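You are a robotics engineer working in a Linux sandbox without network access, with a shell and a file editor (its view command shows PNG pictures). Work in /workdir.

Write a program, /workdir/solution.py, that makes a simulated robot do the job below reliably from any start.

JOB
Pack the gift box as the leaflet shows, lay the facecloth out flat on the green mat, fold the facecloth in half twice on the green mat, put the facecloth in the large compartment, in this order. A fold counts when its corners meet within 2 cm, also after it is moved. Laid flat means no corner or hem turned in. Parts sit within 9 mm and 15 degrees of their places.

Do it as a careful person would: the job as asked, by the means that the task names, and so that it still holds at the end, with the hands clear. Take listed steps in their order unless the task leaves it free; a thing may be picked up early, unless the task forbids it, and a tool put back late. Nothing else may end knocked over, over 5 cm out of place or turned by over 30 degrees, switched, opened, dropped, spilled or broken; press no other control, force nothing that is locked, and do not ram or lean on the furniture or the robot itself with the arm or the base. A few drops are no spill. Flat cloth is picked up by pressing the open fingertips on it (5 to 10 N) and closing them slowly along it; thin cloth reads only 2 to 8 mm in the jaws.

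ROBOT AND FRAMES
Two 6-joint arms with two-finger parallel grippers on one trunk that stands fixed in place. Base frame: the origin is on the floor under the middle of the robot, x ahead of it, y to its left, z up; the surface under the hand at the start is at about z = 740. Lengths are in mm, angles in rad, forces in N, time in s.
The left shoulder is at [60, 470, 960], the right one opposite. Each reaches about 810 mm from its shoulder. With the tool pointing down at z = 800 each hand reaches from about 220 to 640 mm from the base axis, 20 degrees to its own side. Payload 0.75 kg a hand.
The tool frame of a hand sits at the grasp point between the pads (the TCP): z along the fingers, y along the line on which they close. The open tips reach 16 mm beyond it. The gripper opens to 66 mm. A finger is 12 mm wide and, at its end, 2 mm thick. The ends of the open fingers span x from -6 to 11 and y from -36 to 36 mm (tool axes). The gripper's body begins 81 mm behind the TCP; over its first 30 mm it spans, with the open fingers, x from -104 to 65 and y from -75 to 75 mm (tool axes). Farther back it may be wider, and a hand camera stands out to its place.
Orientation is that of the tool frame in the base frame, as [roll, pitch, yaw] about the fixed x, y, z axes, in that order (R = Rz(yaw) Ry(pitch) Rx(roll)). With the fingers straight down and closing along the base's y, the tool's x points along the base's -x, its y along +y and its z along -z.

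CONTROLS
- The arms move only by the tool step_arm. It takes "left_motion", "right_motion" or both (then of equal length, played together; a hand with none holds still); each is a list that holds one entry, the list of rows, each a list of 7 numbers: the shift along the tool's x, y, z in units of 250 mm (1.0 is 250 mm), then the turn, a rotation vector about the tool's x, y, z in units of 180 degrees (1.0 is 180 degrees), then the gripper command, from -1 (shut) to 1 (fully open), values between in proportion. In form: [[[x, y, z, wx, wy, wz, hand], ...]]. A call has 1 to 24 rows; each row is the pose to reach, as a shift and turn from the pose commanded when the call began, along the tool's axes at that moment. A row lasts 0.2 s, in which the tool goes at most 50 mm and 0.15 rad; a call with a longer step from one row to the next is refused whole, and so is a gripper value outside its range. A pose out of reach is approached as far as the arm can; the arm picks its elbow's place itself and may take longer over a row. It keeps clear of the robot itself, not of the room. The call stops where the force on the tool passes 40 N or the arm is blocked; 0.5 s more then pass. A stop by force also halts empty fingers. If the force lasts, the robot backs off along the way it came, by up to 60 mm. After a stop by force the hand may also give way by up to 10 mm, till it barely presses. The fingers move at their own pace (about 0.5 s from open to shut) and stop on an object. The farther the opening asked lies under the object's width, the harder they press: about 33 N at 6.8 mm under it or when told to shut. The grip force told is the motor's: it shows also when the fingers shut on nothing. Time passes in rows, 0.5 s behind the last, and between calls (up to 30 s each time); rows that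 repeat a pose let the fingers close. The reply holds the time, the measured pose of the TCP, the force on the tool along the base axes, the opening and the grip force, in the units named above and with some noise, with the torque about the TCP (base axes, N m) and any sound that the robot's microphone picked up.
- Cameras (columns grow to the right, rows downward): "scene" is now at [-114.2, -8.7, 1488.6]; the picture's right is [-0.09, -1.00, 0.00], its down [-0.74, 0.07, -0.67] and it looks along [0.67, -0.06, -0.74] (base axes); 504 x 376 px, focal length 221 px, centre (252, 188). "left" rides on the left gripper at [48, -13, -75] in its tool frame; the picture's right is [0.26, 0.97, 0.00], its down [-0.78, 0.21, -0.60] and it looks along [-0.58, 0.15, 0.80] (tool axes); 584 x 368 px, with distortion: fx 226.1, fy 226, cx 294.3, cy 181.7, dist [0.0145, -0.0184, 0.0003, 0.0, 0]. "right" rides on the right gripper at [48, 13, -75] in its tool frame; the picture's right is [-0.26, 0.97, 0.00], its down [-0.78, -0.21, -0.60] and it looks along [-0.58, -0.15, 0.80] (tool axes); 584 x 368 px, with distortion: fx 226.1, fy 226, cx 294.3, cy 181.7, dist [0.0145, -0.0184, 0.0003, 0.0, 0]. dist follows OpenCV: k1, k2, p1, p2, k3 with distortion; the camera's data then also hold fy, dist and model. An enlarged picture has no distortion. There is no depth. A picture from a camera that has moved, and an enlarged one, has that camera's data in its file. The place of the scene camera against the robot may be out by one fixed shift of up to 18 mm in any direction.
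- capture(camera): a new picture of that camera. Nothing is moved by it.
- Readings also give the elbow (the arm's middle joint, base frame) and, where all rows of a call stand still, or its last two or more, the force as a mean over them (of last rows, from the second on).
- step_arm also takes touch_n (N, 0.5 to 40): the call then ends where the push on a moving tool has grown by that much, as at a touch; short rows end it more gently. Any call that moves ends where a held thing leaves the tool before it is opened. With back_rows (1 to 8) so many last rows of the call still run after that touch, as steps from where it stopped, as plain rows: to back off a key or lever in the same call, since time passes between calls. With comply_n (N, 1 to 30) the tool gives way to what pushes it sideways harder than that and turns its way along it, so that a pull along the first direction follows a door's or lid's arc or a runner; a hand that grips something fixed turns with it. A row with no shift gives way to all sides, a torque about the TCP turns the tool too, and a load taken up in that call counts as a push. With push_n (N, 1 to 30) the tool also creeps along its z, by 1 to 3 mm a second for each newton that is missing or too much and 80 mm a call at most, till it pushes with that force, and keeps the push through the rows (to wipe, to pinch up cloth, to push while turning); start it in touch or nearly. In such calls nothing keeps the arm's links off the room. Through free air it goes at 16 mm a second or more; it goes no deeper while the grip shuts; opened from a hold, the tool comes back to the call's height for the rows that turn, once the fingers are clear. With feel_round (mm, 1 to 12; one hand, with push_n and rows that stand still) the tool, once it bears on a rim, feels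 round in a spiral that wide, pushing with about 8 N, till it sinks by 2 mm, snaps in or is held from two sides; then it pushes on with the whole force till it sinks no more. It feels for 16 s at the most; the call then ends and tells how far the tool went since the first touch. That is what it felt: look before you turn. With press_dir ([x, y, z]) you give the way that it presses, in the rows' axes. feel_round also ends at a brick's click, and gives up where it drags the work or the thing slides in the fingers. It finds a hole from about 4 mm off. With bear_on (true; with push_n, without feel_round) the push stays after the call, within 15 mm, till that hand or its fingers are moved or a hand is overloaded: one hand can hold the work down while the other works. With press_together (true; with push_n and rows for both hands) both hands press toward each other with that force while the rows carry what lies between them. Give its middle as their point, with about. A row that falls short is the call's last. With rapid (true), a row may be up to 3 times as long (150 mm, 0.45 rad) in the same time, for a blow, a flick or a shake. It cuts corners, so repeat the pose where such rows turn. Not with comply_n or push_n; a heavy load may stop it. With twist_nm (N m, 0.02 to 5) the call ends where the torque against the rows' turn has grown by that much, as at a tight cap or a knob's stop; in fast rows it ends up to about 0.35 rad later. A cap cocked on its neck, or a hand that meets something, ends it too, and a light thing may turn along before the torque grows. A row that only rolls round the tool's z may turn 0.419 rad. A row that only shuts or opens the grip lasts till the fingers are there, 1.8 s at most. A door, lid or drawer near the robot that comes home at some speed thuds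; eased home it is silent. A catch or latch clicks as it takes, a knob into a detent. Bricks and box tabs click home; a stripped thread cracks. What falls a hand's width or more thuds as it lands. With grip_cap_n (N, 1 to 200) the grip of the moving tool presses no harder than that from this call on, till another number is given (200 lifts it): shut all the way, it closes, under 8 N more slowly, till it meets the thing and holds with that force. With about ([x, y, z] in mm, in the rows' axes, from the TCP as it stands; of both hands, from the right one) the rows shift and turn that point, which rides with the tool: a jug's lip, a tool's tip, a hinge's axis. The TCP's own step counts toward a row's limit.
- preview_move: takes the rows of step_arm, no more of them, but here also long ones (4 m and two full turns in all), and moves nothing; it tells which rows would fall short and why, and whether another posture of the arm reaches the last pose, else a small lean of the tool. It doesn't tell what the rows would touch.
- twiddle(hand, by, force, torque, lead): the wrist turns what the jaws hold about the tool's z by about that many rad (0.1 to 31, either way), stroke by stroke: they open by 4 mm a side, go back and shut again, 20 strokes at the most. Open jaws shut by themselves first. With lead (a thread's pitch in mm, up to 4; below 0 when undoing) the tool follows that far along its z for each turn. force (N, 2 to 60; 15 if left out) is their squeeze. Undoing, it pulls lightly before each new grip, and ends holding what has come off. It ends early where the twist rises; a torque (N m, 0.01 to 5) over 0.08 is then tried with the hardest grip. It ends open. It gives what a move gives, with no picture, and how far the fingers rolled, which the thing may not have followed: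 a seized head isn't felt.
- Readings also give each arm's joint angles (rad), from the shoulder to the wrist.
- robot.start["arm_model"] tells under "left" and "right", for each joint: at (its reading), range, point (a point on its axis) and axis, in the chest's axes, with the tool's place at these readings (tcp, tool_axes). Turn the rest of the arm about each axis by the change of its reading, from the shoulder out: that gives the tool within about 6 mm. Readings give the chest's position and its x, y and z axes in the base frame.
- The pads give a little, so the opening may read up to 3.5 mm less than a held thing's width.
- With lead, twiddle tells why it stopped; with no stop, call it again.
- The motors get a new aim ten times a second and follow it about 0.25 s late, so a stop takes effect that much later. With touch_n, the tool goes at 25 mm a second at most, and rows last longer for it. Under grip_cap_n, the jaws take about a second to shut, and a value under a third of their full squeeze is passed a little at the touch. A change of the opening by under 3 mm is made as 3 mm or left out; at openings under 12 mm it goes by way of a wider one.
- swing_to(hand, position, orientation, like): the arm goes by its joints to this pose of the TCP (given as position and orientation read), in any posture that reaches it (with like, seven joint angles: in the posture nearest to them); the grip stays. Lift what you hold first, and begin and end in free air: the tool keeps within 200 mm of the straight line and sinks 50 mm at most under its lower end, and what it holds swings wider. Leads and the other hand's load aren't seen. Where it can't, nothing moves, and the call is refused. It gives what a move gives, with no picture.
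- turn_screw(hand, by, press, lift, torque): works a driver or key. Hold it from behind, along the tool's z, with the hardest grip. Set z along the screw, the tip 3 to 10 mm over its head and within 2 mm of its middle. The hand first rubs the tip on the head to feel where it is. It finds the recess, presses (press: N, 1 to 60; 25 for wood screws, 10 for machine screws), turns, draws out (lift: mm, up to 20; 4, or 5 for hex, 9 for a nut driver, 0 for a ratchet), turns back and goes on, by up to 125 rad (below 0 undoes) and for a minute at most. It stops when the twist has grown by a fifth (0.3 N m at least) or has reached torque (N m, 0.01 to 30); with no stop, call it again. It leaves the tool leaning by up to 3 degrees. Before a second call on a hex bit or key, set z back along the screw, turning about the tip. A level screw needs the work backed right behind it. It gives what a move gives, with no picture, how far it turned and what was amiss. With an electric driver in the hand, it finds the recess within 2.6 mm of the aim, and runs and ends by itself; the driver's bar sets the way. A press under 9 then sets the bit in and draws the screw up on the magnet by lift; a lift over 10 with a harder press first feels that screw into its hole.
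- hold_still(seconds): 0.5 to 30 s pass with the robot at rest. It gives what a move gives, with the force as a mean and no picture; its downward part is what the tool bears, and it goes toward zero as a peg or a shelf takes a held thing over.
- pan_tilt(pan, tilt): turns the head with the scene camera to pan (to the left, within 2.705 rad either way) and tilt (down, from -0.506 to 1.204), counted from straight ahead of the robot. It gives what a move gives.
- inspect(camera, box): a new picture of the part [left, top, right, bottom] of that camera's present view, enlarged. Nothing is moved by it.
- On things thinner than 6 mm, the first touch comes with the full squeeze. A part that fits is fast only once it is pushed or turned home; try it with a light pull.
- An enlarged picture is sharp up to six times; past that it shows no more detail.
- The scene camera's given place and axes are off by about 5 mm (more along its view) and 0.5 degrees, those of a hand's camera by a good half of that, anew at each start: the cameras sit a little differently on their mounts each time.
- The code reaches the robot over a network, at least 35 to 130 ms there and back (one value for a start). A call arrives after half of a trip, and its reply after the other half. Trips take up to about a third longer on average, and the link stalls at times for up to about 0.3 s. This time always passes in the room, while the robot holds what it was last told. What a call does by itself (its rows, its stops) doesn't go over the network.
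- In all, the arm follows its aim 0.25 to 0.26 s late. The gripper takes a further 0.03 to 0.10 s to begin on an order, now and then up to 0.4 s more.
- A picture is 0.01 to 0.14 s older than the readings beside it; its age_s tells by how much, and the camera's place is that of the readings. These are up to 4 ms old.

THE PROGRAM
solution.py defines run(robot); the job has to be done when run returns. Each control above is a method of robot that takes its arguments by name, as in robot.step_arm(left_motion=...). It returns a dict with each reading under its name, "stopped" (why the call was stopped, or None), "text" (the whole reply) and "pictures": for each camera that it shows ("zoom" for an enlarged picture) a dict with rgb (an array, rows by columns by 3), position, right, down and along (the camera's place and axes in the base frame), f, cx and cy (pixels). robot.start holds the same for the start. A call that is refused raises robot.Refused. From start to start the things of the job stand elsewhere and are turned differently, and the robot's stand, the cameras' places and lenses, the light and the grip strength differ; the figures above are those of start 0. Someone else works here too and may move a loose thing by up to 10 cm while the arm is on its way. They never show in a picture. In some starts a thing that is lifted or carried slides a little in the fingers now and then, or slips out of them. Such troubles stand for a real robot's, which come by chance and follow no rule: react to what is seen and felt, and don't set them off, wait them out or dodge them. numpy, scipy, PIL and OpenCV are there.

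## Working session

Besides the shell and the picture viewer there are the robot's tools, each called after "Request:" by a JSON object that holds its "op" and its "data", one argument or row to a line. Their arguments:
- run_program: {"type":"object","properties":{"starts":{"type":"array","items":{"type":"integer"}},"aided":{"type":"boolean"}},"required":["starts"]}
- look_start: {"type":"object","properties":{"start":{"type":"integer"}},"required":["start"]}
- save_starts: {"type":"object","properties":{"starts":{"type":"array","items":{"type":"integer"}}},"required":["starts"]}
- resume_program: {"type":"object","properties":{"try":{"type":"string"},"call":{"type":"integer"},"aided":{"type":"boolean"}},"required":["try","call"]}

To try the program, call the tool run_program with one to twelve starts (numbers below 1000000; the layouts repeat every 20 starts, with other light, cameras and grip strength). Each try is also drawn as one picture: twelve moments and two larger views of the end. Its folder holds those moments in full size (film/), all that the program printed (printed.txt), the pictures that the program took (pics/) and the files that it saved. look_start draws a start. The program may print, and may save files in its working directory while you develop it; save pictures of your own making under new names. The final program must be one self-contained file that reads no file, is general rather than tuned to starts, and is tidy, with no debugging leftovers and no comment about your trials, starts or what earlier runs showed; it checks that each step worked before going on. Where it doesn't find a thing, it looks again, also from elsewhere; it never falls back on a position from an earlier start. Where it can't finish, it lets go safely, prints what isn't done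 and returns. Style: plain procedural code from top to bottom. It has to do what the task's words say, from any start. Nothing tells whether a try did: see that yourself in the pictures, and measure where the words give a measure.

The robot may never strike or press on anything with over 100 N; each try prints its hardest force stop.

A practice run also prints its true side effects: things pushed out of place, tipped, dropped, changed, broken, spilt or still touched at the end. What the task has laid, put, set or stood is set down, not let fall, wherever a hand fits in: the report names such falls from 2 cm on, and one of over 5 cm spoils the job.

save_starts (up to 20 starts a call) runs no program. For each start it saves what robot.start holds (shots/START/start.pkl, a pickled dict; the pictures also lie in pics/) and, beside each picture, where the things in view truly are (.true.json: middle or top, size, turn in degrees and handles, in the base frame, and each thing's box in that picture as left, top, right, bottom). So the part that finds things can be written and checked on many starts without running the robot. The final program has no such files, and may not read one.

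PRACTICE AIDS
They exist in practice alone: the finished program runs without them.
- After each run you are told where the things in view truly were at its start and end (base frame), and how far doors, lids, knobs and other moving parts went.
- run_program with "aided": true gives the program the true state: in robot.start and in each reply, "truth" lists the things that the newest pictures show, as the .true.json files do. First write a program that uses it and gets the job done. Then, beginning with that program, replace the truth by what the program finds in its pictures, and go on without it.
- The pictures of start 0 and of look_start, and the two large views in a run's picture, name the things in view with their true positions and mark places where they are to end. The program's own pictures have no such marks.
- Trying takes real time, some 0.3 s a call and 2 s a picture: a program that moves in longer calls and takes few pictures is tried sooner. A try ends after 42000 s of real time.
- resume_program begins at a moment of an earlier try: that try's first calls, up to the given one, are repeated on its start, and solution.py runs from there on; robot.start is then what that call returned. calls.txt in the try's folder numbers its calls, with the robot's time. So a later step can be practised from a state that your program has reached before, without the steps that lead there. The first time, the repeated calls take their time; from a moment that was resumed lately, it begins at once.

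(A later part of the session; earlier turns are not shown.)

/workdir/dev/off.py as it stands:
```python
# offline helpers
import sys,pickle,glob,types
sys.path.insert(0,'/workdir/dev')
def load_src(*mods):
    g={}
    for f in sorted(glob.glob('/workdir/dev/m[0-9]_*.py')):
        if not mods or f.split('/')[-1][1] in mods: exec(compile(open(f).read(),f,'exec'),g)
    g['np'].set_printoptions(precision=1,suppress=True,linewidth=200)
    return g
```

```bash
cd /workdir; cat dev/m4_goods.py; cat dev/x10.py; cat dev/ed.py; cat dev/lg.sh; cat dev/sheet.py
```

```text
# ---------------------------------------------------------------- packing the goods

PAD = 8.0                                   # the middle of a grip lies this far beyond the TCP
CARTON_GRIP = 12.0                          # N
RIM = BOX_TOP - BOX_FLOOR


def finger_skin(width):
    """Points on the backs of both fingers, in the tool frame."""
    knots = vec(*[(z, *xs, thick) for z, xs, thick in FINGER[::-1]])
    points = []
    for z in np.linspace(knots[0, 0], TIP, 15):
        low, high, thick = (np.interp(z, knots[:, 0], knots[:, k]) for k in (1, 2, 3))
        points += [(x, side * (width / 2 + y), z) for x in (low, (low + high) / 2, high) for y in (thick / 2, thick) for side in (-1, 1)]
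    return np.array(points)


def clearance(points, without=None):
    """How near these points come to the box's walls and cells, and to every good but one."""
    local = seen_from('box', points) - (0, 0, TABLE)
    inside = -distance_to_block(local - (-67.5, 0, 0), vec(97, BOX_WIDE - WALL, 500))
    gaps = [np.maximum(distance_to_block(local, vec(BOX_LONG, BOX_WIDE, BOX_TOP - TABLE)), inside)]
    gaps += [distance_to_good(name, place, points) for name, place in S['goods'].items() if name != without]
    return min(gap.min() for gap in gaps)


def grip_frame(name, side, lean, depth):
    """The tool's frame in a good's frame: closing across this side (0 or 1), leaning, so deep under the top."""
    turn = rot_z(np.pi / 2 * (1 - side)) @ rot_y(-np.radians(lean)) @ DOWN
    return frame(turn, (GOODS[name]['size'][2] / 2 - depth) * UP - PAD * turn[:, 2])


def grip_cost(name, tool, width, lift):
    """What speaks against the right hand's coming down by `lift` to this tool frame, with its fingers so far apart."""
    pose = frame_pose('right', tool)
    if not all(reachable('right', shifted(pose, z * UP)) for z in (-3, lift)):
        return np.inf
    skins = carry(tool, finger_skin(width)), carry(tool, S['skin']['right'])
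    fingers, body = (min(clearance(points, name), points[:, 2].min() - TABLE) for points in skins)
    if fingers < 0.5 or body < 3:
        return np.inf
    q = joints_for('right', pose)
    return 8 * max(0, 7 - fingers) + 2 * max(0, 18 - body) + 5 * abs(q[5]) + 8 * abs(q[3]) + 60 * max(0, 0.75 - q[2])


def hides_foot(name, goal, grip):
    """Whether the gripper's body would hide the foot of a good above this goal from the head camera."""
    foot = carry(goal, (0, 0, -GOODS[name]['size'][2] / 2))
    sight = foot + np.arange(60, 300, 10)[:, None] * unit(S['whole']['scene']['frame'][:3, 3] - foot)
    return distance_to_block(carry(np.linalg.inv(goal @ grip), sight) - (-20, 0, -96), vec(85, 60, 15)).min() < 12


def turned(place, degrees):
    return place @ frame(rot_z(np.radians(degrees)), (0, 0, 0))


def travel_height(load=60.0):
    """The height at which the hand passes over everything, with this much hanging under it."""
    return max([good_corners(name, place)[:, 2].max() for name, place in S['goods'].items()] + [BOX_TOP]) + 25 + load


def rise(pose, height):
    """Waypoints straight up from the pose to this height, as far as the right arm's reach allows."""
    return [within_reach('right', shifted(pose, share * max(0, height - pose[2]) * UP)) for share in (0.33, 0.67, 1)]


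def over_goal(goal, grip, height, back=0.0):
    """The hand pose that holds a good so high over the goal, and so far short of it."""
    return shifted(frame_pose('right', goal @ grip), height * UP - back * heading(S['box'][2]))


def carry_route(name, grip, start, goal):
    """The hand's way with a good from its place, over the other goods, to a spot short of the goal."""
    height = travel_height(GOODS[name]['size'][2] / 2 + grip[2, 3])
    last = within_reach('right', over_goal(goal, grip, RIM + 30, 75 * (seen_from('box', goal[:3, 3])[0] > 0)))
    return rise(frame_pose('right', start @ grip), height) + rise(last, height)[-1:] + [last]


def route_is_reachable(route):
    poses = [a + share * (b - a) for a, b in zip(route, route[1:]) for share in np.linspace(0, 1, 9)]
    return all(joints_for('right', pose) is not None and reachable('right', within_reach('right', pose)) for pose in poses)


def plan_grip(name, goals):
    """The best way to take a good from where it is to one of the goals: (grip, start, goal, width), or None."""
    plans = []
    place = squared(name, S['goods'][name]) if is_can(name) else S['goods'][name]
    starts = [turned(place, angle) for angle in range(0, 360, 15 if is_can(name) else 180)]
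    for side, lean, depth in itertools.product((1,) if is_can(name) else (0, 1), range(-72, 73, 6), (26, 20, 15)):
        grip, width = grip_frame(name, side, lean, depth), GOODS[name]['size'][side]
        if distance_to_good(name, np.eye(4), carry(grip, S['skin']['right'])).min() < 6:
            continue
        picks = [(grip_cost(name, start @ grip, min(66, width + 16), 45), k) for k, start in enumerate(starts) if abs((start @ grip)[2, 1]) < 0.25]
        pick_cost, i = min(picks, default=(np.inf, 0))
        if pick_cost < np.inf:
            put_cost, j = min((grip_cost(name, goal @ grip, width + 5, RIM + 14) + 30 * hides_foot(name, goal, grip), k) for k, goal in enumerate(goals))
            plans.append((pick_cost + put_cost + abs(lean) / 3 + 1.5 * (26 - depth) + width / 3, grip, starts[i], goals[j], width))
    for cost, *plan in sorted(plans, key=lambda plan: plan[0]):
        if cost < np.inf and route_is_reachable(carry_route(name, *plan[:3])):
            return plan
    return None


def cell_goals(name):
    return [cell_frame(name, 90 + angle) for angle in range(0, 360, 15 if is_can(name) else 180)]


def spare_goals(name):
    """Places in the large compartment where a good can be stood to be gripped anew."""
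    return [flat_frame(*in_box(-60, y, BOX_FLOOR + GOODS[name]['size'][2] / 2), yaw) for y in (-45, 0, 45) for yaw in range(0, 360, 30)]


def holds_good(width):
    return abs(opening('right') - width + 1) < 4 and S['reply']['right_finger_force'] > 4


def pick_up(name, grip, start, width):
    """Hover over a good, see that it is still there, and grip it; returns its place, or None."""
    hover = within_reach('right', over_goal(start, grip, 50))
    go('right', rise(hover, travel_height())[-1:] + [hover], 66, step=40, turn=7.5, rest=1)
    view = look('right')
    start = fit_resting(name, start, [view, *S['overview']])[0]
    score = edge_score(name, start[None], [view], [screens(view, name)], 1.5)[0]
    log('hover', name, round(score, 2), gap_text(name, start))
    if score < 0.3:
        del S['goods'][name]
        return None
    go('right', within_reach('right', over_goal(start, grip, 42)), min(66, width + 16))
    settle('right', within=1.5, tries=2)
    if not go('right', over_goal(start, grip, 0), step=12, rest=1) or tool_now('right')[2, 3] > S['aim']['right'][2] + 8:
        return None
    for _ in range(4):
        play({'right': [S['aim']['right']] * 5}, {'right': [0] * 5}, grip_cap_n=200 if is_can(name) else CARTON_GRIP)
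        if S['reply']['right_finger_force'] > 7:
            break
    log('gripped', opening('right'), S['reply']['right_finger_force'])
    return start if holds_good(width) else None


def grip_seen(name, grip):
    """Measure how the good lies in the hand, with the hand's camera and the head's; None if it is not seen there."""
    place = tool_now('right') @ np.linalg.inv(grip)
    views = [look('right'), look_at(good_corners(name, place), 50)]
    views[1]['hand'] = [carry(tool_now('right'), part) for part in (*finger_points(opening('right')), *body_parts())]
    for doubt in (2, 6, 14):
        fitted, score = fit_good(name, place, views, np.r_[doubt, 1.5, doubt, np.radians([1, doubt, 1])], tool_now('right')[:3, :3])
        log('  seen', doubt, round(score, 2), fitted[:3, 3] - place[:3, 3], 'err', gap_text(name, fitted))
        if score > 0.36:
            S['goods'][name] = fitted
            return np.linalg.inv(fitted) @ tool_now('right')
    return None


def set_down(name, grip, goal, width):
    """Line the held good up over the goal and lower it to the box's floor; True once it stands there."""
    for _ in range(3):
        for height in (RIM + 12, RIM + 5):
            before, grip = grip, grip_seen(name, grip)
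            if grip is None or not holds_good(width):
                return False
            go('right', within_reach('right', over_goal(goal, grip, height)), step=15)
            settle('right', within=1, tries=2)
        go('right', over_goal(goal, grip, RIM - 12), step=6, rest=1)
        if tool_now('right')[2, 3] < S['aim']['right'][2] + 5:
            go('right', over_goal(goal, grip, -1.5), step=8, rest=1)
            seen = grip_seen(name, grip)
            gap = (tool_now('right') @ np.linalg.inv(grip if seen is None else seen))[:3, 3] - goal[:3, 3]
            log('  down', gap, tool_now('right')[:3, 3] - S['aim']['right'][:3])
            if norm(gap[:2]) < 8 and gap[2] < 6:
                return True
        go('right', within_reach('right', over_goal(goal, grip, RIM + 15)), step=10)
    return False


def let_good_go(width):
    """Open just enough to come free, and rise."""
    set_jaws({'right': min(66, width + 6)}, grip_cap_n=200)
    go('right', rise(S['aim']['right'], S['aim']['right'][2] + 60), step=15)


def lower_again(name, grip, place):
    """Take a good that is still in the hand back to a place, and lower it until it stands."""
    height = travel_height(GOODS[name]['size'][2] / 2 + grip[2, 3])
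    go('right', rise(S['aim']['right'], height) + rise(over_goal(place, grip, 0), height)[::-1])
    go('right', over_goal(place, grip, -2), step=8, touch_n=10)
    S['goods'][name] = place


def move_good(name):
    """One try at taking a good to its cell, or else to a spot from where it can be; True if it then stands in its cell."""
    plan = plan_grip(name, cell_goals(name)) or plan_grip(name, spare_goals(name))
    if plan is None:
        raise RuntimeError(f'no way was found to grip the {name}')
    grip, start, goal, width = plan
    start = pick_up(name, grip, start, width)
    if start is not None:
        route, box = carry_route(name, grip, start, goal), place_frame(S['box'])
        if go('right', route[0], step=15):
            go('right', route[1:], rest=1)
        if holds_good(width) and follow('box', look_at_box()):
            goal = place_frame(S['box']) @ np.linalg.inv(box) @ goal
            if grip_cost(name, goal @ grip, width + 5, RIM + 5) < np.inf and set_down(name, grip, goal, width):
                S['goods'][name] = goal
                let_good_go(width)
                view = look('right')
                park('right')
                return stands_in_cell(name, [view, look_at_box()])
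        if holds_good(width):
            lower_again(name, grip, start)
    let_good_go(width + 10)
    return False


def pack_goods():
    """Put the goods into their cells in the leaflet's order, looking at all of them afresh before each try."""
    S['goods'], S['packed'] = {}, []
    for name in GOODS:
        for attempt in range(7):
            if survey_goods(name, attempt in (1, 3, 5)):
                near_cell = norm((S['goods'][name] - cell_frame(name))[:3, 3]) < 15
                if near_cell and stands_in_cell(name, S['overview'][:1]) or move_good(name):
                    S['packed'].append(name)
                    break
        else:
            raise RuntimeError(f'the {name} is not in its cell')
def experiment(resumed):
    calib_or_resume(resumed)
    H['tag'] = 'g'
    pack_goods()
    for n in GOODS: log('final', n, gap_text(n, cell_frame(n)))
    print([gap_text(n, cell_frame(n)) for n in GOODS if norm(true_good(n)[:3, 3] - cell_frame(n)[:3, 3]) > 5]); ckpt('goods')
import re
class F:
    def __init__(s,p): s.p='/workdir/dev/'+p; s.t=open(s.p).read()
    def sub(s,name,new):
        m=re.search(r'^def %s\(.*?(?=^def |^# ---|^[A-Z_]+ =|\Z)'%name,s.t,re.S|re.M); assert m,name
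        s.t=s.t[:m.start()]+(new.strip('\n')+'\n\n\n' if new.strip() else '')+s.t[m.end():]; return s
    def rep(s,a,b):
        assert a in s.t,a; s.t=s.t.replace(a,b); return s
    def save(s): open(s.p,'w').write(s.t.rstrip('\n')+'\n')
#!/bin/bash
# lg.sh run regex [width]
for d in /workdir/runs/$1_start*; do echo "== ${d##*_}"; grep -E "$2" $d/log.txt | sed 's/array//g; s/^\[\([0-9]*\) [^]]*\]/\1/; s/  */ /g; s/, /,/g; s/\(\.[0-9][0-9][0-9]\)[0-9]*/\1/g; s/the commanded pose.*//; s/step_arm stopped in //' | cut -c1-${3:-130}; done
# usage: sheet.py runs(comma) tagregex width cols [starts]  -> v/a.png ; pictures from data.pkl
import sys,glob,pickle,re,numpy as np
from PIL import Image, ImageDraw
import os
if os.path.exists('/workdir/v/a.png'): os.remove('/workdir/v/a.png')
run,rx,w,cols=sys.argv[1],sys.argv[2],int(sys.argv[3]),int(sys.argv[4])
dirs=[d for r in run.split(',') for d in sorted(glob.glob(f'/workdir/runs/{r}_start*'),key=lambda d:int(re.findall(r'start(\d+)',d)[0]))]
if len(sys.argv)>5: dirs=[d for d in dirs if re.findall(r'start(\d+)',d)[0] in sys.argv[5].split(',')]
rows=[]
for d in dirs:
    try: D=pickle.load(open(d+'/data.pkl','rb'))
    except Exception: continue
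    ims=[]
    for v in D['views']:
        if v['tag'] and re.fullmatch(rx,v['tag']):
            i=Image.fromarray(v['view']['rgb']); s=min(w/i.width,w*0.8/i.height); i=i.resize((int(i.width*s),int(i.height*s)),Image.LANCZOS)
            ImageDraw.Draw(i).text((3,3),f"{d.split('start')[1]} {v['tag']} c{v['call']}",fill=(255,0,255)); ims.append(i)
    if ims: rows.append(ims)
if cols<0: flat=[i for r in rows for i in r]; cols=-cols; rows=[flat]
rows=[r[k:k+cols] for r in rows for k in range(0,len(r),cols)]
if not rows: rows=[[Image.new('RGB',(50,20))]]
hs=[max(i.height for i in r) for r in rows]
W=Image.new('RGB',(w*cols,sum(hs))); y=0
for r,h in zip(rows,hs):
    for k,i in enumerate(r): W.paste(i,(k*w,y))
    y+=h
W.save('/workdir/v/a.png'); print(W.size)
```

```bash
cd /workdir; cat dev/t39.py; cat dev/t38.py; cat dev/t37.py; cat dev/t34.py; cd dev; python3 t39.py 2>&1 | tail -30 | cut -c1-200
```

```text
from off import *
globals().update(load_src())
rows=[]
for r in sys.argv[1].split(','):
  for d in sorted(glob.glob(f'/workdir/runs/{r}_start*')):
    D=pickle.load(open(d+'/data.pkl','rb')); S.update(D['S']); tags={v['call']:v for v in D['views']}
    for t in D['tops']:
        c=t['cloth']; v=tags.get(t['call'])
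        if not v or v['tag']!='fold1' or not .5<c['area']/SIDE**2<.58: continue
        S['mat']=v['mat']; tr=seen_from('mat',t['truth']); tr=tr[np.argsort(tr[:,1])]; o=seen_from('mat',np.insert(c['outline'],2,MAT_TOP,axis=1)); row=[]
        for side,q in ((-1,tr[:2]),(1,tr[2:])):
            k,al=short_end(c,side); km=seen_from('mat',k); m=q.mean(0)
            sel=(o[:,0]>km[0]+100)&(abs(o[:,1]-km[1]+side*45)<25); far=np.median(o[sel,0])
            mid=(abs(o[:,0]-km[0]-55)<15)&(abs(o[:,1]-km[1])<30)
            row+=[km[0]-m[0],far-m[0],side*(km[1]-m[1]),side*(np.median(o[mid,1])-m[1]),bearing(al)-S['mat'][2],abs(q[0,0]-q[1,0]),far-km[0]]
        rows.append(row); print(r,d.split('start')[1],np.round(row).astype(int))
R=np.array(rows); ok=(R[:,5]<18)&(R[:,12]<18); print(R[ok].mean(0),R[ok].std(0)); print('diff',(R[ok,7:]-R[ok,:7]).mean(0),(R[ok,7:]-R[ok,:7]).std(0))
import re,glob,sys,numpy as np
np.set_printoptions(precision=0,suppress=True,linewidth=200)
for d in [d for r in sys.argv[1].split(',') for d in sorted(glob.glob(f'/workdir/runs/{r}_start*'))]:
    for l in open(d+'/log.txt'):
        if m:=re.search(r'STACK1.*?(\[\[.*\]\])',l): s1=np.array(eval(m.group(1)))
        if m:=re.search(r'\] IN (\[\[.*\]\])',l): sin=np.array(eval(m.group(1)))
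        if m:=re.search(r'TAKE left \S+ stayed \S+ (\S+) (\S+)',l): g=(round(float(m.group(1))),round(float(m.group(2)))); s_in=sin
        if m:=re.search(r'TURNED (\[\[.*\]\]) (\[.*?\]) (\[.*?\])',l):
            t=np.array(eval(m.group(1))); t=t[np.argsort(t[:,2])]; tt=(t[2:].mean(0)-t[:2].mean(0)); aim=m.group(2); lag=m.group(3)
        if m:=re.search(r'STACK2.*?(\[\[.*\]\]) at (\[.*\])',l):
            print(d.split('start')[1],'grip',g,'scoop moved',(s_in-s1)[2:,:2].tolist(),'z',s1[2:,2],'held',tt,aim[-18:],lag,'final',m.group(1))
# flat views with open in [lo,hi]
import sys,glob,pickle,numpy as np
from PIL import Image, ImageDraw
lo,hi=float(sys.argv[2]),float(sys.argv[3]); ims=[]
for d in [d for r in sys.argv[1].split(',') for d in sorted(glob.glob(f'/workdir/runs/{r}_start*'))]:
    for v in pickle.load(open(d+'/data.pkl','rb'))['views']:
        o=v['truth'].get('facecloth',{}).get('lies_open',0)
        if v['tag']=='flat' and lo<=o<=hi:
            i=Image.fromarray(v['view']['rgb']); w,h=i.size; i=i.crop((w*.1,h*.12,w*.9,h*.95)).resize((330,250),Image.LANCZOS); ImageDraw.Draw(i).text((3,3),f"{d.split('start')[1]} c{v['call']} {o}",fill=(255,0,255)); ims.append(i)
c=4; W=Image.new('RGB',(330*c,250*-(-len(ims)//c)))
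for k,i in enumerate(ims): W.paste(i,(k%c*330,k//c*250))
W.save('/workdir/v/a.png')
import re,glob,sys
rows=[]
for d in [d for r in sys.argv[1].split(',') for d in sorted(glob.glob(f'/workdir/runs/{r}_start*'))]:
    g=None; st=[]; pin=[]; short=''; dist=''
    for l in open(d+'/log.txt'):
        if m:=re.search(r'\] grab ([\d.]+)',l): g=float(m.group(1)); st=[]; pin=[]; short=''
        if m:=re.search(r"take_lowest_corner -> True.*'right': \([\d.]+, [\d.]+, (\[.*?\])",l): dist=min(eval(m.group(1)))
        if m:=re.search(r'\] stretch \S+ ([\d.]+)',l): st.append(round(float(m.group(1))))
        if m:=re.search(r'\] pinch \d+ \[\(([\d.]+)',l): pin.append(float(m.group(1)))
        if (m:=re.search(r'LAY 0 .*short (\[.*\])',l)): short=m.group(1)
        if (m:=re.search(r'\] flat area.*open ([\d.]+)',l)) and g is not None:
            rows.append((g,dist,st,pin,short,m.group(1),d.split('/')[-1])); g=None
for r in sorted(rows,key=lambda r:r[0]): print(*r)
Traceback (most recent call last):
  File "/workdir/dev/t39.py", line 4, in <module>
    for r in sys.argv[1].split(','):
             ~~~~~~~~^^^
IndexError: list index out of range
```

```bash
cd /workdir/dev; python3 t39.py 049 2>&1 | tail -16 | cut -c1-200; python3 t38.py 049 | cut -c1-220; cd ..; rm -f v/a.png; cd dev; python3 t37.py 049 0.85 1.01
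```

```text
049 11 [ -4 146   1   3  -2   5 151  -6 147   5   3  -2   8 153]
049 11 [ -5 145   4   2   2   8 150  -6 145   9   9   0   0 151]
049 14 [ -5 148   4   4   1   9 153  -7 145   4   2  -1  10 152]
049 14 [ -4 149   3   1   2   8 153   1 146   7   7   0   2 146]
049 18 [ -7 144   3   3   0  10 152  11 146   4   4   0   2 135]
049 2 [ -4 150   4   6  -2   4 153   0 140   9   4  -4   1 141]
049 3 [ -5 147   2   1   1  11 152  -4 149   6   5   0   8 153]
049 3 [ -9 143   4   4   0  16 152  -2 148   8   8   0   5 150]
049 5 [ -2 150   1   3  -1   2 152  -6 146   7   4  -3   4 152]
049 5 [ -3 147   3   2   1   1 151  -7 146   5   4  -1   8 153]
049 9 [ -3 148   2   1   0   3 151   0 146   3   2  -1   1 146]
049 9 [ -5 148   3   2   1  10 153  -1 147   5   5   0   3 148]
[ -4.7 147.2   3.    2.7   0.2   7.3 151.9  -2.3 145.9   5.9   4.8  -0.9   4.3 148.2] [1.8 2.  1.2 1.5 1.4 4.1 1.1 4.9 2.  1.9 2.1 1.4 3.2 5.4]
diff [ 2.4 -1.3  2.9  2.  -1.1 -3.  -3.7] [5.9 3.5 1.7 2.7 1.1 5.2 5.8]
11 grip (53, 32) scoop moved [[5, 2], [1, -1]] z [3 8] held [16. -2. 26.]  -5.6   1.2  36. ] [-0.7  2.  -2.9] final [[-5, -4, 11], [7, -16, 13], [16, -8, 27]]
11 grip (55, 35) scoop moved [[6, 1], [-4, -6]] z [ 7 18] held [16. -4. 19.]  -2.   -0.   39. ] [-0.7  2.4 -1.1] final [[-8, 3, 7], [7, -11, 8], [12, 2, 20]]
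14 grip (56, 35) scoop moved [[9, 0], [1, 0]] z [3 6] held [18. -2. 36.]  -3.6   2.4  35.9] [-0.5  0.8  1.5] final [[-8, -9, 6], [3, -19, 16], [18, -16, 28]]
14 grip (53, 35) scoop moved [[0, 1], [-1, 0]] z [ 9 16] held [ 4. -6. 20.]  -3.    2.3  38.9] [-0.6  1.4  1.2] final [[-8, 6, 7], [-4, -13, 16], [-3, 1, 20]]
18 grip (41, 32) scoop moved [[0, 0], [-2, 1]] z [ 3 20] held [-18.  -2.  14.]   3.7   1.7  42. ] [-0.8  0.6 -0.2] final [[-10, 2, 5], [-21, -6, 5], [-25, 3, 16]]
2 grip (49, 34) scoop moved [[4, 2], [-1, -2]] z [ 3 16] held [10. -6. 20.]  -5.3   3.8  41.8] [1.2 2.7 1.5] final [[-1, -14, 10], [-5, 6, 10], [7, -1, 22]]
3 grip (50, 31) scoop moved [[14, -1], [2, 0]] z [3 9] held [ 18. -12.  25.]  -3.1   1.1  42. ] [1.3 2.2 2. ] final [[-11, 6, 8], [4, -21, 10], [18, -8, 19]]
3 grip (52, 33) scoop moved [[9, 2], [3, 0]] z [4 7] held [ 8. -6. 26.]  -3.2   2.   42. ] [0.1 0.3 2.7] final [[-6, -16, 9], [-16, 9, 10], [2, 1, 21]]
5 grip (53, 33) scoop moved [[0, 1], [0, 0]] z [3 8] held [15. -3. 28.]  -4.7   2.9  41.9] [1.3 0.3 3. ] final [[-2, -2, 10], [8, -18, 11], [10, -8, 21]]
5 grip (49, 34) scoop moved [[6, -7], [-2, -6]] z [ 3 10] held [25.  4. 29.]  -9.2   4.7  41.7] [1.  2.3 1.8] final [[-4, 8, 9], [9, -22, 10], [19, -6, 23]]
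9 grip (46, 30) scoop moved [[3, 1], [0, -1]] z [ 3 13] held [ 8. -2. 24.]  -5.9   4.1  41.8] [-0.6 -0.2 -0.3] final [[-5, -2, 10], [1, -14, 13], [4, -7, 20]]
9 grip (47, 31) scoop moved [[1, 0], [-2, -2]] z [ 3 20] held [ 8. -4. 28.]  -6.1   3.3  41.9] [ 1.5 -1.7  1.4] final [[-10, 6, 6], [-2, -12, 8], [0, -5, 21]]
```

View /workdir/v/a.png

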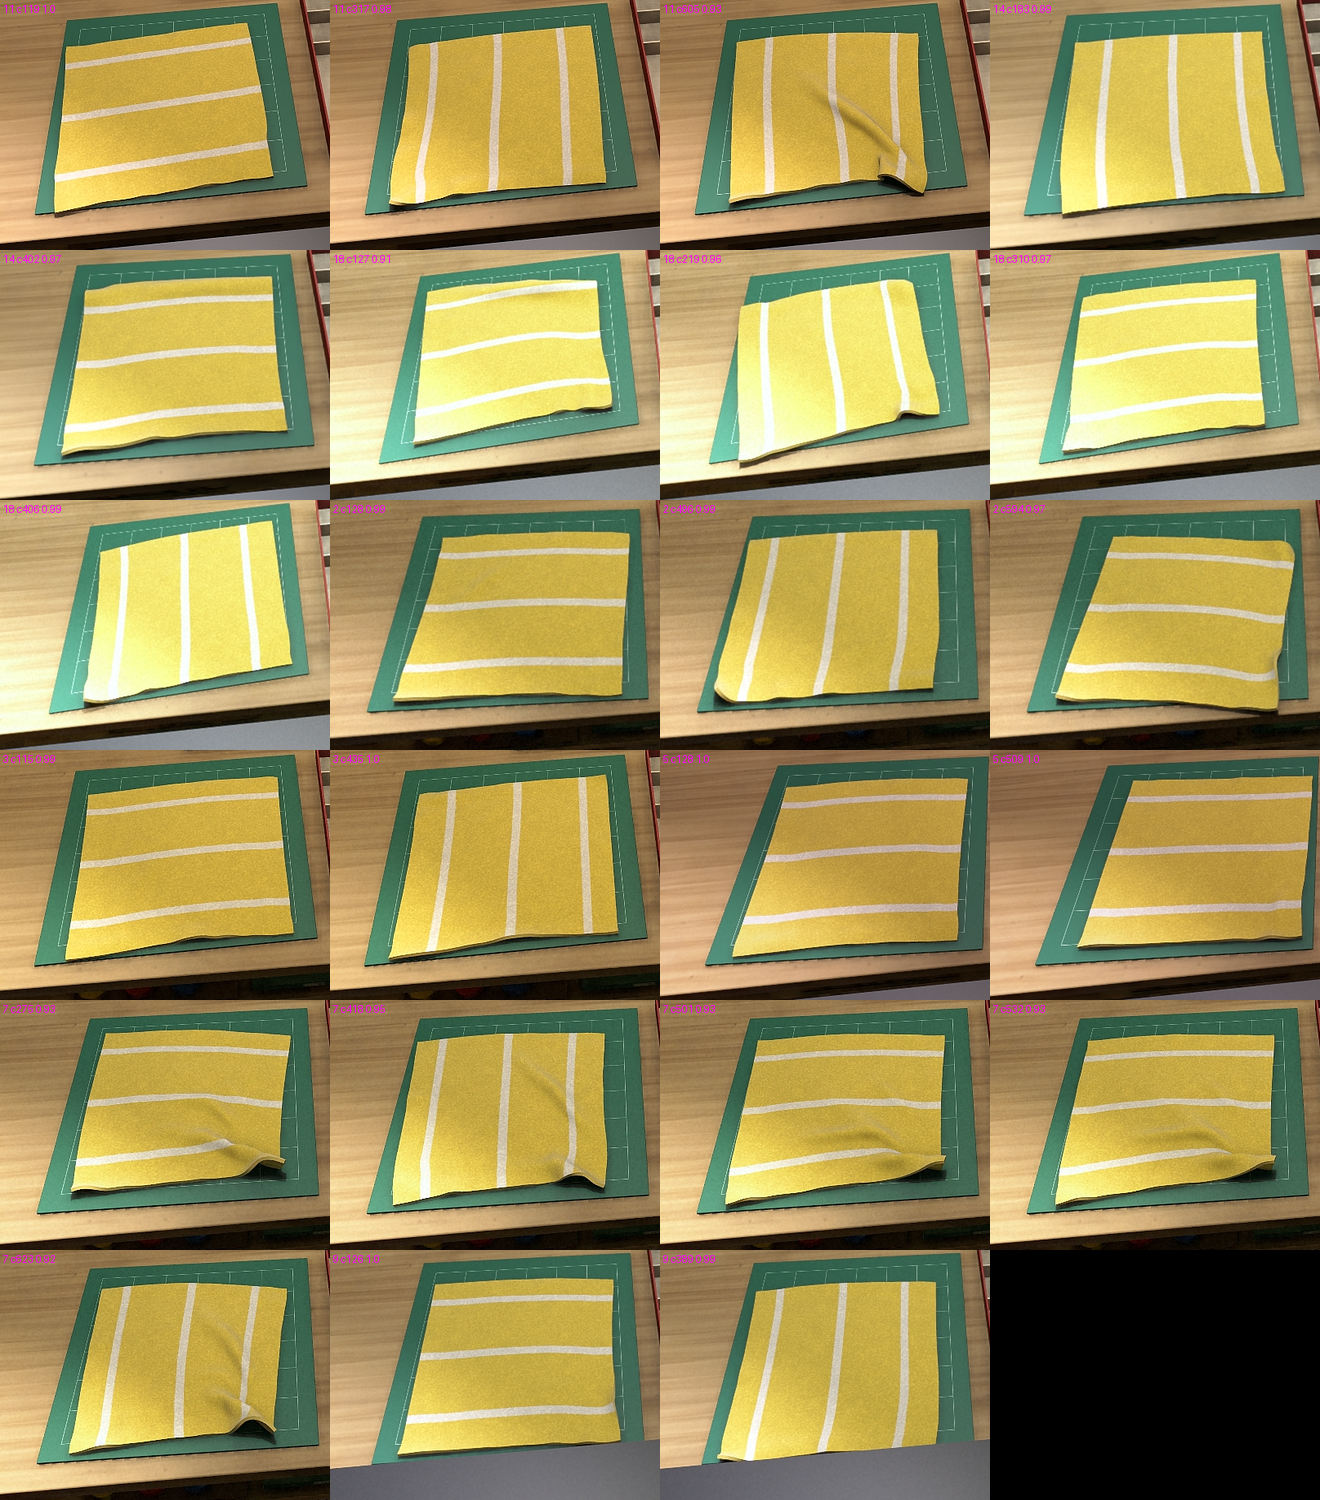

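```bash
cd /workdir; dev/lg.sh 049 '\] flat area (0\.(8[5-9]|9)|1\.)' 140; sed -n 275,305p dev/m3_goodsee.py
```

```text
== start11
119 flat area 1.018 hems [280.4 285. 287.4 289.5] bulge 5 mid [-22.6 14.7] flat True open 1.0
317 flat area 0.997 hems [275.4 280.7 288. 291.2] bulge 7 mid [-23.5 1.4] flat True open 0.98
605 flat area 0.939 hems [249.6 286.3 287.2 284.4] bulge 19 mid [-19.4 8.9] flat False open 0.93
== start14
183 flat area 0.999 hems [277.1 283.6 291.8 281.2] bulge 8 mid [-28.5 1.2] flat True open 0.99
402 flat area 0.987 hems [283.4 279.8 291.2 278.3] bulge 11 mid [-15.9 4.4] flat True open 0.97
== start18
127 flat area 0.934 hems [269.3 286.4 281.6 260.5] bulge 12 mid [-8. 8.2] flat False open 0.91
219 flat area 0.960 hems [269. 278.8 276.4 267.5] bulge 15 mid [-23.2 19.2] flat False open 0.96
310 flat area 0.980 hems [272.8 281.2 286.8 286.6] bulge 9 mid [-20.3 12.6] flat False open 0.97
406 flat area 1.002 hems [284.3 273.2 286.3 291.5] bulge 8 mid [-19.2 -6.5] flat True open 0.99
== start2
128 flat area 1.018 hems [285.5 285.4 287.4 288. ] bulge 8 mid [-21.6 -6.9] flat True open 0.99
496 flat area 1.017 hems [271. 279.9 287.1 287.1] bulge 9 mid [-18.4 19.3] flat False open 0.99
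594 flat area 0.993 hems [273. 289. 271.6 289.3] bulge 13 mid [-31.1 -9.6] flat False open 0.97
== start3
115 flat area 1.013 hems [281.4 288.6 289.1 290.5] bulge 8 mid [-22.5 -1.6] flat True open 0.99
435 flat area 1.012 hems [282.9 289.1 283.8 295. ] bulge 8 mid [-21.5 1.5] flat True open 1.0
== start5
128 flat area 1.014 hems [284. 290.7 288.9 286.1] bulge 8 mid [-18.2 1.7] flat True open 1.0
509 flat area 1.031 hems [287.8 291. 288.4 289.5] bulge 4 mid [-14. -19.1] flat True open 1.0
== start7
275 flat area 0.932 hems [265.7 282.1 286.4 246. ] bulge 12 mid [-6.4 7.2] flat False open 0.93
418 flat area 0.955 hems [262.3 285.3 286.2 279.6] bulge 20 mid [-15.3 20.3] flat False open 0.95
501 flat area 0.938 hems [270.8 287.5 285.7 246.9] bulge 9 mid [-15.1 11.2] flat False open 0.93
532 flat area 0.937 hems [271.2 285.2 286.3 247.6] bulge 9 mid [-15.4 11.6] flat False open 0.93
623 flat area 0.920 hems [257.4 288.1 285.4 259.8] bulge 20 mid [-14. 10.1] flat False open 0.92
== start9
126 flat area 1.016 hems [296.7 291.2 289.5 286.5] bulge 13 mid [-23.5 1.6] flat True open 1.0
389 flat area 0.999 hems [291.2 277.9 288.6 281.1] bulge 10 mid [-29.1 11.8] flat True open 0.99
    scores = dict.fromkeys(loose, 0.0)
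    for wide in (False, False, True):
        for name in loose:
            if name in S['goods']:
                S['goods'][name], edges = fit_resting(name, S['goods'][name], views)
                scores[name] = resting_score(name, S['goods'][name][None], edges, views)[0]
                log(' fit', name, round(scores[name], 2), gap_text(name, S['goods'][name]))
                if scores[name] < SEEN:
                    del S['goods'][name]
        doubtful = [name for name in loose if scores[name] < (SEEN if wide else 0.7 if is_can(name) else 0.9)]
        if wide and doubtful and not thorough:
            views = views + other_views()
        for name in doubtful:
            place, score = find_good(name, views, table_spots((-200, 260), (-560, 180)) if wide else table_spots((-200, 200), (-500, -120)))
            log(' find', name, round(score, 2), gap_text(name, place))
            if score > max(SEEN, scores[name] + 0.05):
                toppled = is_can(name) and name in before and abs(place[2, 2]) < 0.5 < before[name][2, 2]
                backward = toppled and (place - before[name])[:3, 3] @ place[:3, 2] < 0      # it falls with its top away
                S['goods'][name], scores[name] = place @ END_FOR_END if backward else place, score
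        sort_cans([name for name in doubtful if is_can(name) and name in S['goods']], views)
        if not doubtful:
            break
    return wanted in S['goods']


def stands_in_cell(name, views):
    """Whether the views show the good upright on the floor of its cell."""
    cell = cell_frame(name)
    place, score = fit_good(name, cell, views, np.r_[3, 3, 2, np.radians([1.5, 1.5, 3])])
    log(' placed', name, round(score, 2), gap_text(name, place), 'cell', gap_text(name, cell))
    return score > 0.27 and norm(place[:3, 3] - cell[:3, 3]) < 9 and np.trace(place[:3, :3].T @ cell[:3, :3]) > 1 + 2 * np.cos(np.radians(14))
```

```bash
cd /workdir; ls runs/049_start3 | head -20; ls runs/005_start0; ls runs/049_start3/film | head -20; ls runs/049_start3/pics | tail -5; for f in runs/049_start3/*.txt runs/049_start3/*.json; do echo "== $f"; tail -c 900 $f | cut -c1-400; done 2>/dev/null | head -60; du -sh runs; df -h /workdir | tail -1; nproc; free -g | head -2
```

```text
calls.txt
ck_cal.pkl
ck_fine0.pkl
ck_fine1.pkl
ck_fold10.pkl
ck_fold11.pkl
ck_fold20.pkl
ck_fold21.pkl
data.pkl
film
film.png
log.txt
pics
printed.txt
solution.py
calls.txt
data.pkl
film
film.png
log.txt
pics
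printed.txt
solution.py
00_0s.png
01_36s.png
02_72s.png
03_114s.png
04_168s.png
05_241s.png
06_303s.png
07_426s.png
08_591s.png
09_768s.png
10_852s.png
11_994s.png
589_zoom.png
605_zoom.json
605_zoom.png
606_zoom.json
606_zoom.png
== runs/049_start3/calls.txt
s step_arm
512 914.8 s capture
513 914.9 s inspect
514 917.5 s step_arm
515 918.7 s step_arm
516 920.8 s step_arm
517 921.0 s inspect
518 925.3 s step_arm
519 929.4 s step_arm
520 929.5 s inspect
521 933.6 s step_arm
522 933.7 s inspect
523 935.4 s step_arm
524 938.8 s step_arm
525 943.2 s step_arm
526 943.3 s inspect
527 943.5 s inspect
528 947.2 s step_arm
529 947.3 s inspect
530 949.0 s step_arm
531 949.1 s inspect
532 950.8 s step_arm
533 951.0 s inspect
534 952.6 s step_arm
535 952.8 s inspect
536 956.8 s step_arm
537 957.0 s inspect
538 960.7 s step_arm
539 961.6 s step_arm
540 963.6 s step_arm
541 967.4 s step_arm
542 968.4 s step_arm
543 970.2 s step_arm
544 971.1 s step_arm
545 974.5 s step_arm
546 975.8 s step_arm
547 979.7 s step_arm
548 983.9 s step_arm
549 985.1 s step_arm
550 987.1 s step_arm
551 990.5 s step_arm
552 993.8 s step_arm
553 993.9 s inspect
554 994.1 s inspect
== runs/049_start3/log.txt
59, -11, 753], [434, -13, 747]] sides [43, 94, 26, 39] 0.19
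[554 994s 3280r] flat area 0.231 hems [113.1 149.8 120.5 131.9] bulge 18 mid [-71.8 -78.7] flat False open 0.19
[554 994s 3280r] Traceback (most recent call last):
  File "solution.py", line 2154, in run
    experiment(begin(robot))
    ~~~~~~~~~~^^^^^^^^^^^^^^
  File "solution.py", line 2264, in experiment
    cloth = flatten_cloth(); log('ACCEPT', lies_open(), stack()); ckpt('fine%d' % k); out.append(back_end(cloth, '', k))
  File "solution.py", line 1893, in flatten_cloth
    misses = 0 if pinch_corner(misses) else misses + 1
                  ~~~~~~~~~~~~^^^^^^^^
  File "solution.py", line 2214, in pinch_corner
    if time.time() - H['t0'] > H.get('limit', 1e9): raise RuntimeError('time limit')
                                                    ^^^^^^^^^^^^^^^^^^^^^^^^^^^^^^^^
8.3G	runs
/dev/vda        252G  9.9G   72G  13% /
2
               total        used        free      shared  buff/cache   available
Mem:               3           0           2           0           0           3
```

```bash
cd /workdir; dev/lg.sh 049 'STACK[23]|\] (fold1|fold2) area' 150; dev/lg.sh 049 'VIEW' 40 | cut -d' ' -f3- | sort | uniq -c
```

```text
== start11
138 fold1 area 0.547 hems [286.3 155.1 292.2 152.7] bulge 8 mid [-71.7 -1.1] flat False open 0.51
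164 fold2 area 0.293 hems [147.6 148.5 131.2 163.7] bulge 11 mid [-78.4 43.2] flat False open 0.27
164 STACK2 True 0 3d 30 xy 21 [[-5,-4,11],[7,-16,13],[16,-8,27]] at [-179,298,3]
199 STACK3 True 3d 25 xy 15 [[-13,-8,8],[-4,-9,13],[-5,5,26]] at [-122,-58,2]
336 fold1 area 0.551 hems [289.4 150.8 290.3 149.9] bulge 9 mid [-75.3 0.6] flat False open 0.52
372 fold2 area 0.299 hems [149.8 144.6 134.2 164. ] bulge 15 mid [-81.3 51.5] flat False open 0.27
372 STACK2 True 12 3d 24 xy 21 [[-8,3,7],[7,-11,8],[12,2,20]] at [-178,300,3]
405 STACK3 True 3d 24 xy 24 [[-10,4,5],[9,-11,8],[8,5,19]] at [-135,-61,2]
== start14
202 fold1 area 0.554 hems [287.9 150.7 293.7 152.7] bulge 7 mid [-71. -4.8] flat False open 0.52
238 fold2 area 0.304 hems [138.6 146.6 126.8 176.9] bulge 14 mid [-80.2 48.8] flat False open 0.27
238 STACK2 True 12 3d 35 xy 27 [[-8,-9,6],[3,-19,16],[18,-16,28]] at [-159,304,3]
273 STACK3 True 3d 34 xy 24 [[-11,-5,5],[0,-13,15],[13,-4,29]] at [-126,-63,2]
422 fold1 area 0.548 hems [287. 147.9 292.1 154.2] bulge 6 mid [-70. -2.7] flat False open 0.52
450 fold2 area 0.290 hems [149.2 159. 137.6 150.5] bulge 10 mid [-78.2 53.5] flat False open 0.26
450 STACK2 True 0 3d 21 xy 19 [[-8,6,7],[-4,-13,16],[-3,1,20]] at [-152,300,4]
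485 STACK3 True 3d 21 xy 17 [[-9,-5,5],[-8,-15,15],[-9,0,17]] at [-135,-52,2]
== start18
425 fold1 area 0.537 hems [288.6 134.5 289.9 153.3] bulge 16 mid [-73. -5.9] flat False open 0.51
473 fold2 area 0.302 hems [145.9 158.8 127.7 167.8] bulge 15 mid [-80.8 51.1] flat False open 0.27
473 STACK2 True 12 3d 28 xy 25 [[-10,2,5],[-21,-6,5],[-25,3,16]] at [-133,303,3]
506 STACK3 True 3d 203 xy 203 [[-11,-11,2],[-14,-4,11],[-56,187,1]] at [-131,-52,2]
== start2
148 fold1 area 0.551 hems [297.1 142.3 289.4 147. ] bulge 16 mid [-66.5 2.1] flat False open 0.51
174 fold2 area 0.297 hems [150.3 154.1 134.5 158.3] bulge 10 mid [-65.8 45.3] flat False open 0.26
174 STACK2 True 0 3d 20 xy 20 [[-1,-14,10],[-5,6,10],[7,-1,22]] at [-155,297,3]
207 STACK3 True 3d 20 xy 15 [[-10,-1,7],[-7,-10,11],[-3,4,21]] at [-132,-57,2]
== start3
136 fold1 area 0.555 hems [288.3 153. 292.8 155.4] bulge 7 mid [-69.5 -1. ] flat False open 0.52
163 fold2 area 0.309 hems [154.8 147.4 131.5 168.9] bulge 15 mid [-77.2 55.3] flat False open 0.27
163 STACK2 True 0 3d 34 xy 32 [[-11,6,8],[4,-21,10],[18,-8,19]] at [-157,299,5]
196 STACK3 True 3d 22 xy 19 [[-10,3,8],[-1,-6,15],[8,9,20]] at [-136,-59,4]
455 fold1 area 0.557 hems [289. 148.8 290.1 151.9] bulge 12 mid [-71.8 -2.3] flat False open 0.52
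491 fold2 area 0.313 hems [153.8 150. 134. 166.8] bulge 11 mid [-84.8 53.3] flat False open 0.28
491 STACK2 True 12 3d 27 xy 27 [[-6,-16,9],[-16,9,10],[2,1,21]] at [-157,293,3]
526 STACK3 True 3d 28 xy 28 [[-4,-10,9],[-17,15,9],[-1,11,20]] at [-130,-61,2]
== start5
148 fold1 area 0.550 hems [286. 151.6 290.6 149.9] bulge 7 mid [-76.4 0.1] flat False open 0.52
184 fold2 area 0.296 hems [149.8 154.5 137.1 154.3] bulge 11 mid [-81.6 -5.1] flat False open 0.26
184 STACK2 True 12 3d 21 xy 20 [[-2,-2,10],[8,-18,11],[10,-8,21]] at [-173,294,4]
217 STACK3 True 3d 26 xy 25 [[-5,-8,8],[7,-24,10],[6,-9,20]] at [-138,-45,2]
532 fold1 area 0.557 hems [294.5 150.3 294.9 148.5] bulge 9 mid [-73.8 -0.7] flat False open 0.52
558 fold2 area 0.307 hems [156.4 146.8 129.5 163.9] bulge 14 mid [-84.7 4.2] flat False open 0.27
558 STACK2 True 0 3d 33 xy 33 [[-4,8,9],[9,-22,10],[19,-6,23]] at [-178,304,3]
591 STACK3 True 3d 34 xy 24 [[13,-6,19],[-2,13,19],[19,12,28]] at [-147,-55,2]
== start7
== start9
146 fold1 area 0.543 hems [289.2 146.6 291.5 151.6] bulge 7 mid [-77.6 -2.1] flat False open 0.51
172 fold2 area 0.288 hems [134.7 151.6 136.7 166.3] bulge 12 mid [-86.2 44.4] flat False open 0.26
172 STACK2 True 0 3d 19 xy 14 [[-5,-2,10],[1,-14,13],[4,-7,20]] at [-175,299,3]
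205 STACK3 True 3d 18 xy 12 [[-7,-5,11],[3,-8,13],[0,4,20]] at [-134,-63,2]
411 fold1 area 0.552 hems [283.8 148.9 294.5 154.9] bulge 7 mid [-70.3 -3.2] flat False open 0.51
450 fold2 area 0.290 hems [144.7 148.1 137.5 158.7] bulge 8 mid [-77.2 47.6] flat False open 0.27
450 STACK2 True 12 3d 21 xy 20 [[-10,6,6],[-2,-12,8],[0,-5,21]] at [-162,300,3]
485 STACK3 True 3d 20 xy 19 [[-13,5,4],[-2,-10,9],[-5,6,20]] at [-132,-61,2]
      8 
      5 20 30 210 -30
      3 20 30 210 -60
     16 20 30 210 0
      5 45 15 210 -30
      1 45 15 210 -60
     13 45 15 210 0
     24 45 38 210 0
      1 70 30 210 -30
     23 70 30 210 0
```

```bash
cd /workdir; rm -f v/a.png; python3 dev/sheet.py 049 'stowed' 330 -4
```

```text
(1320, 738)
```

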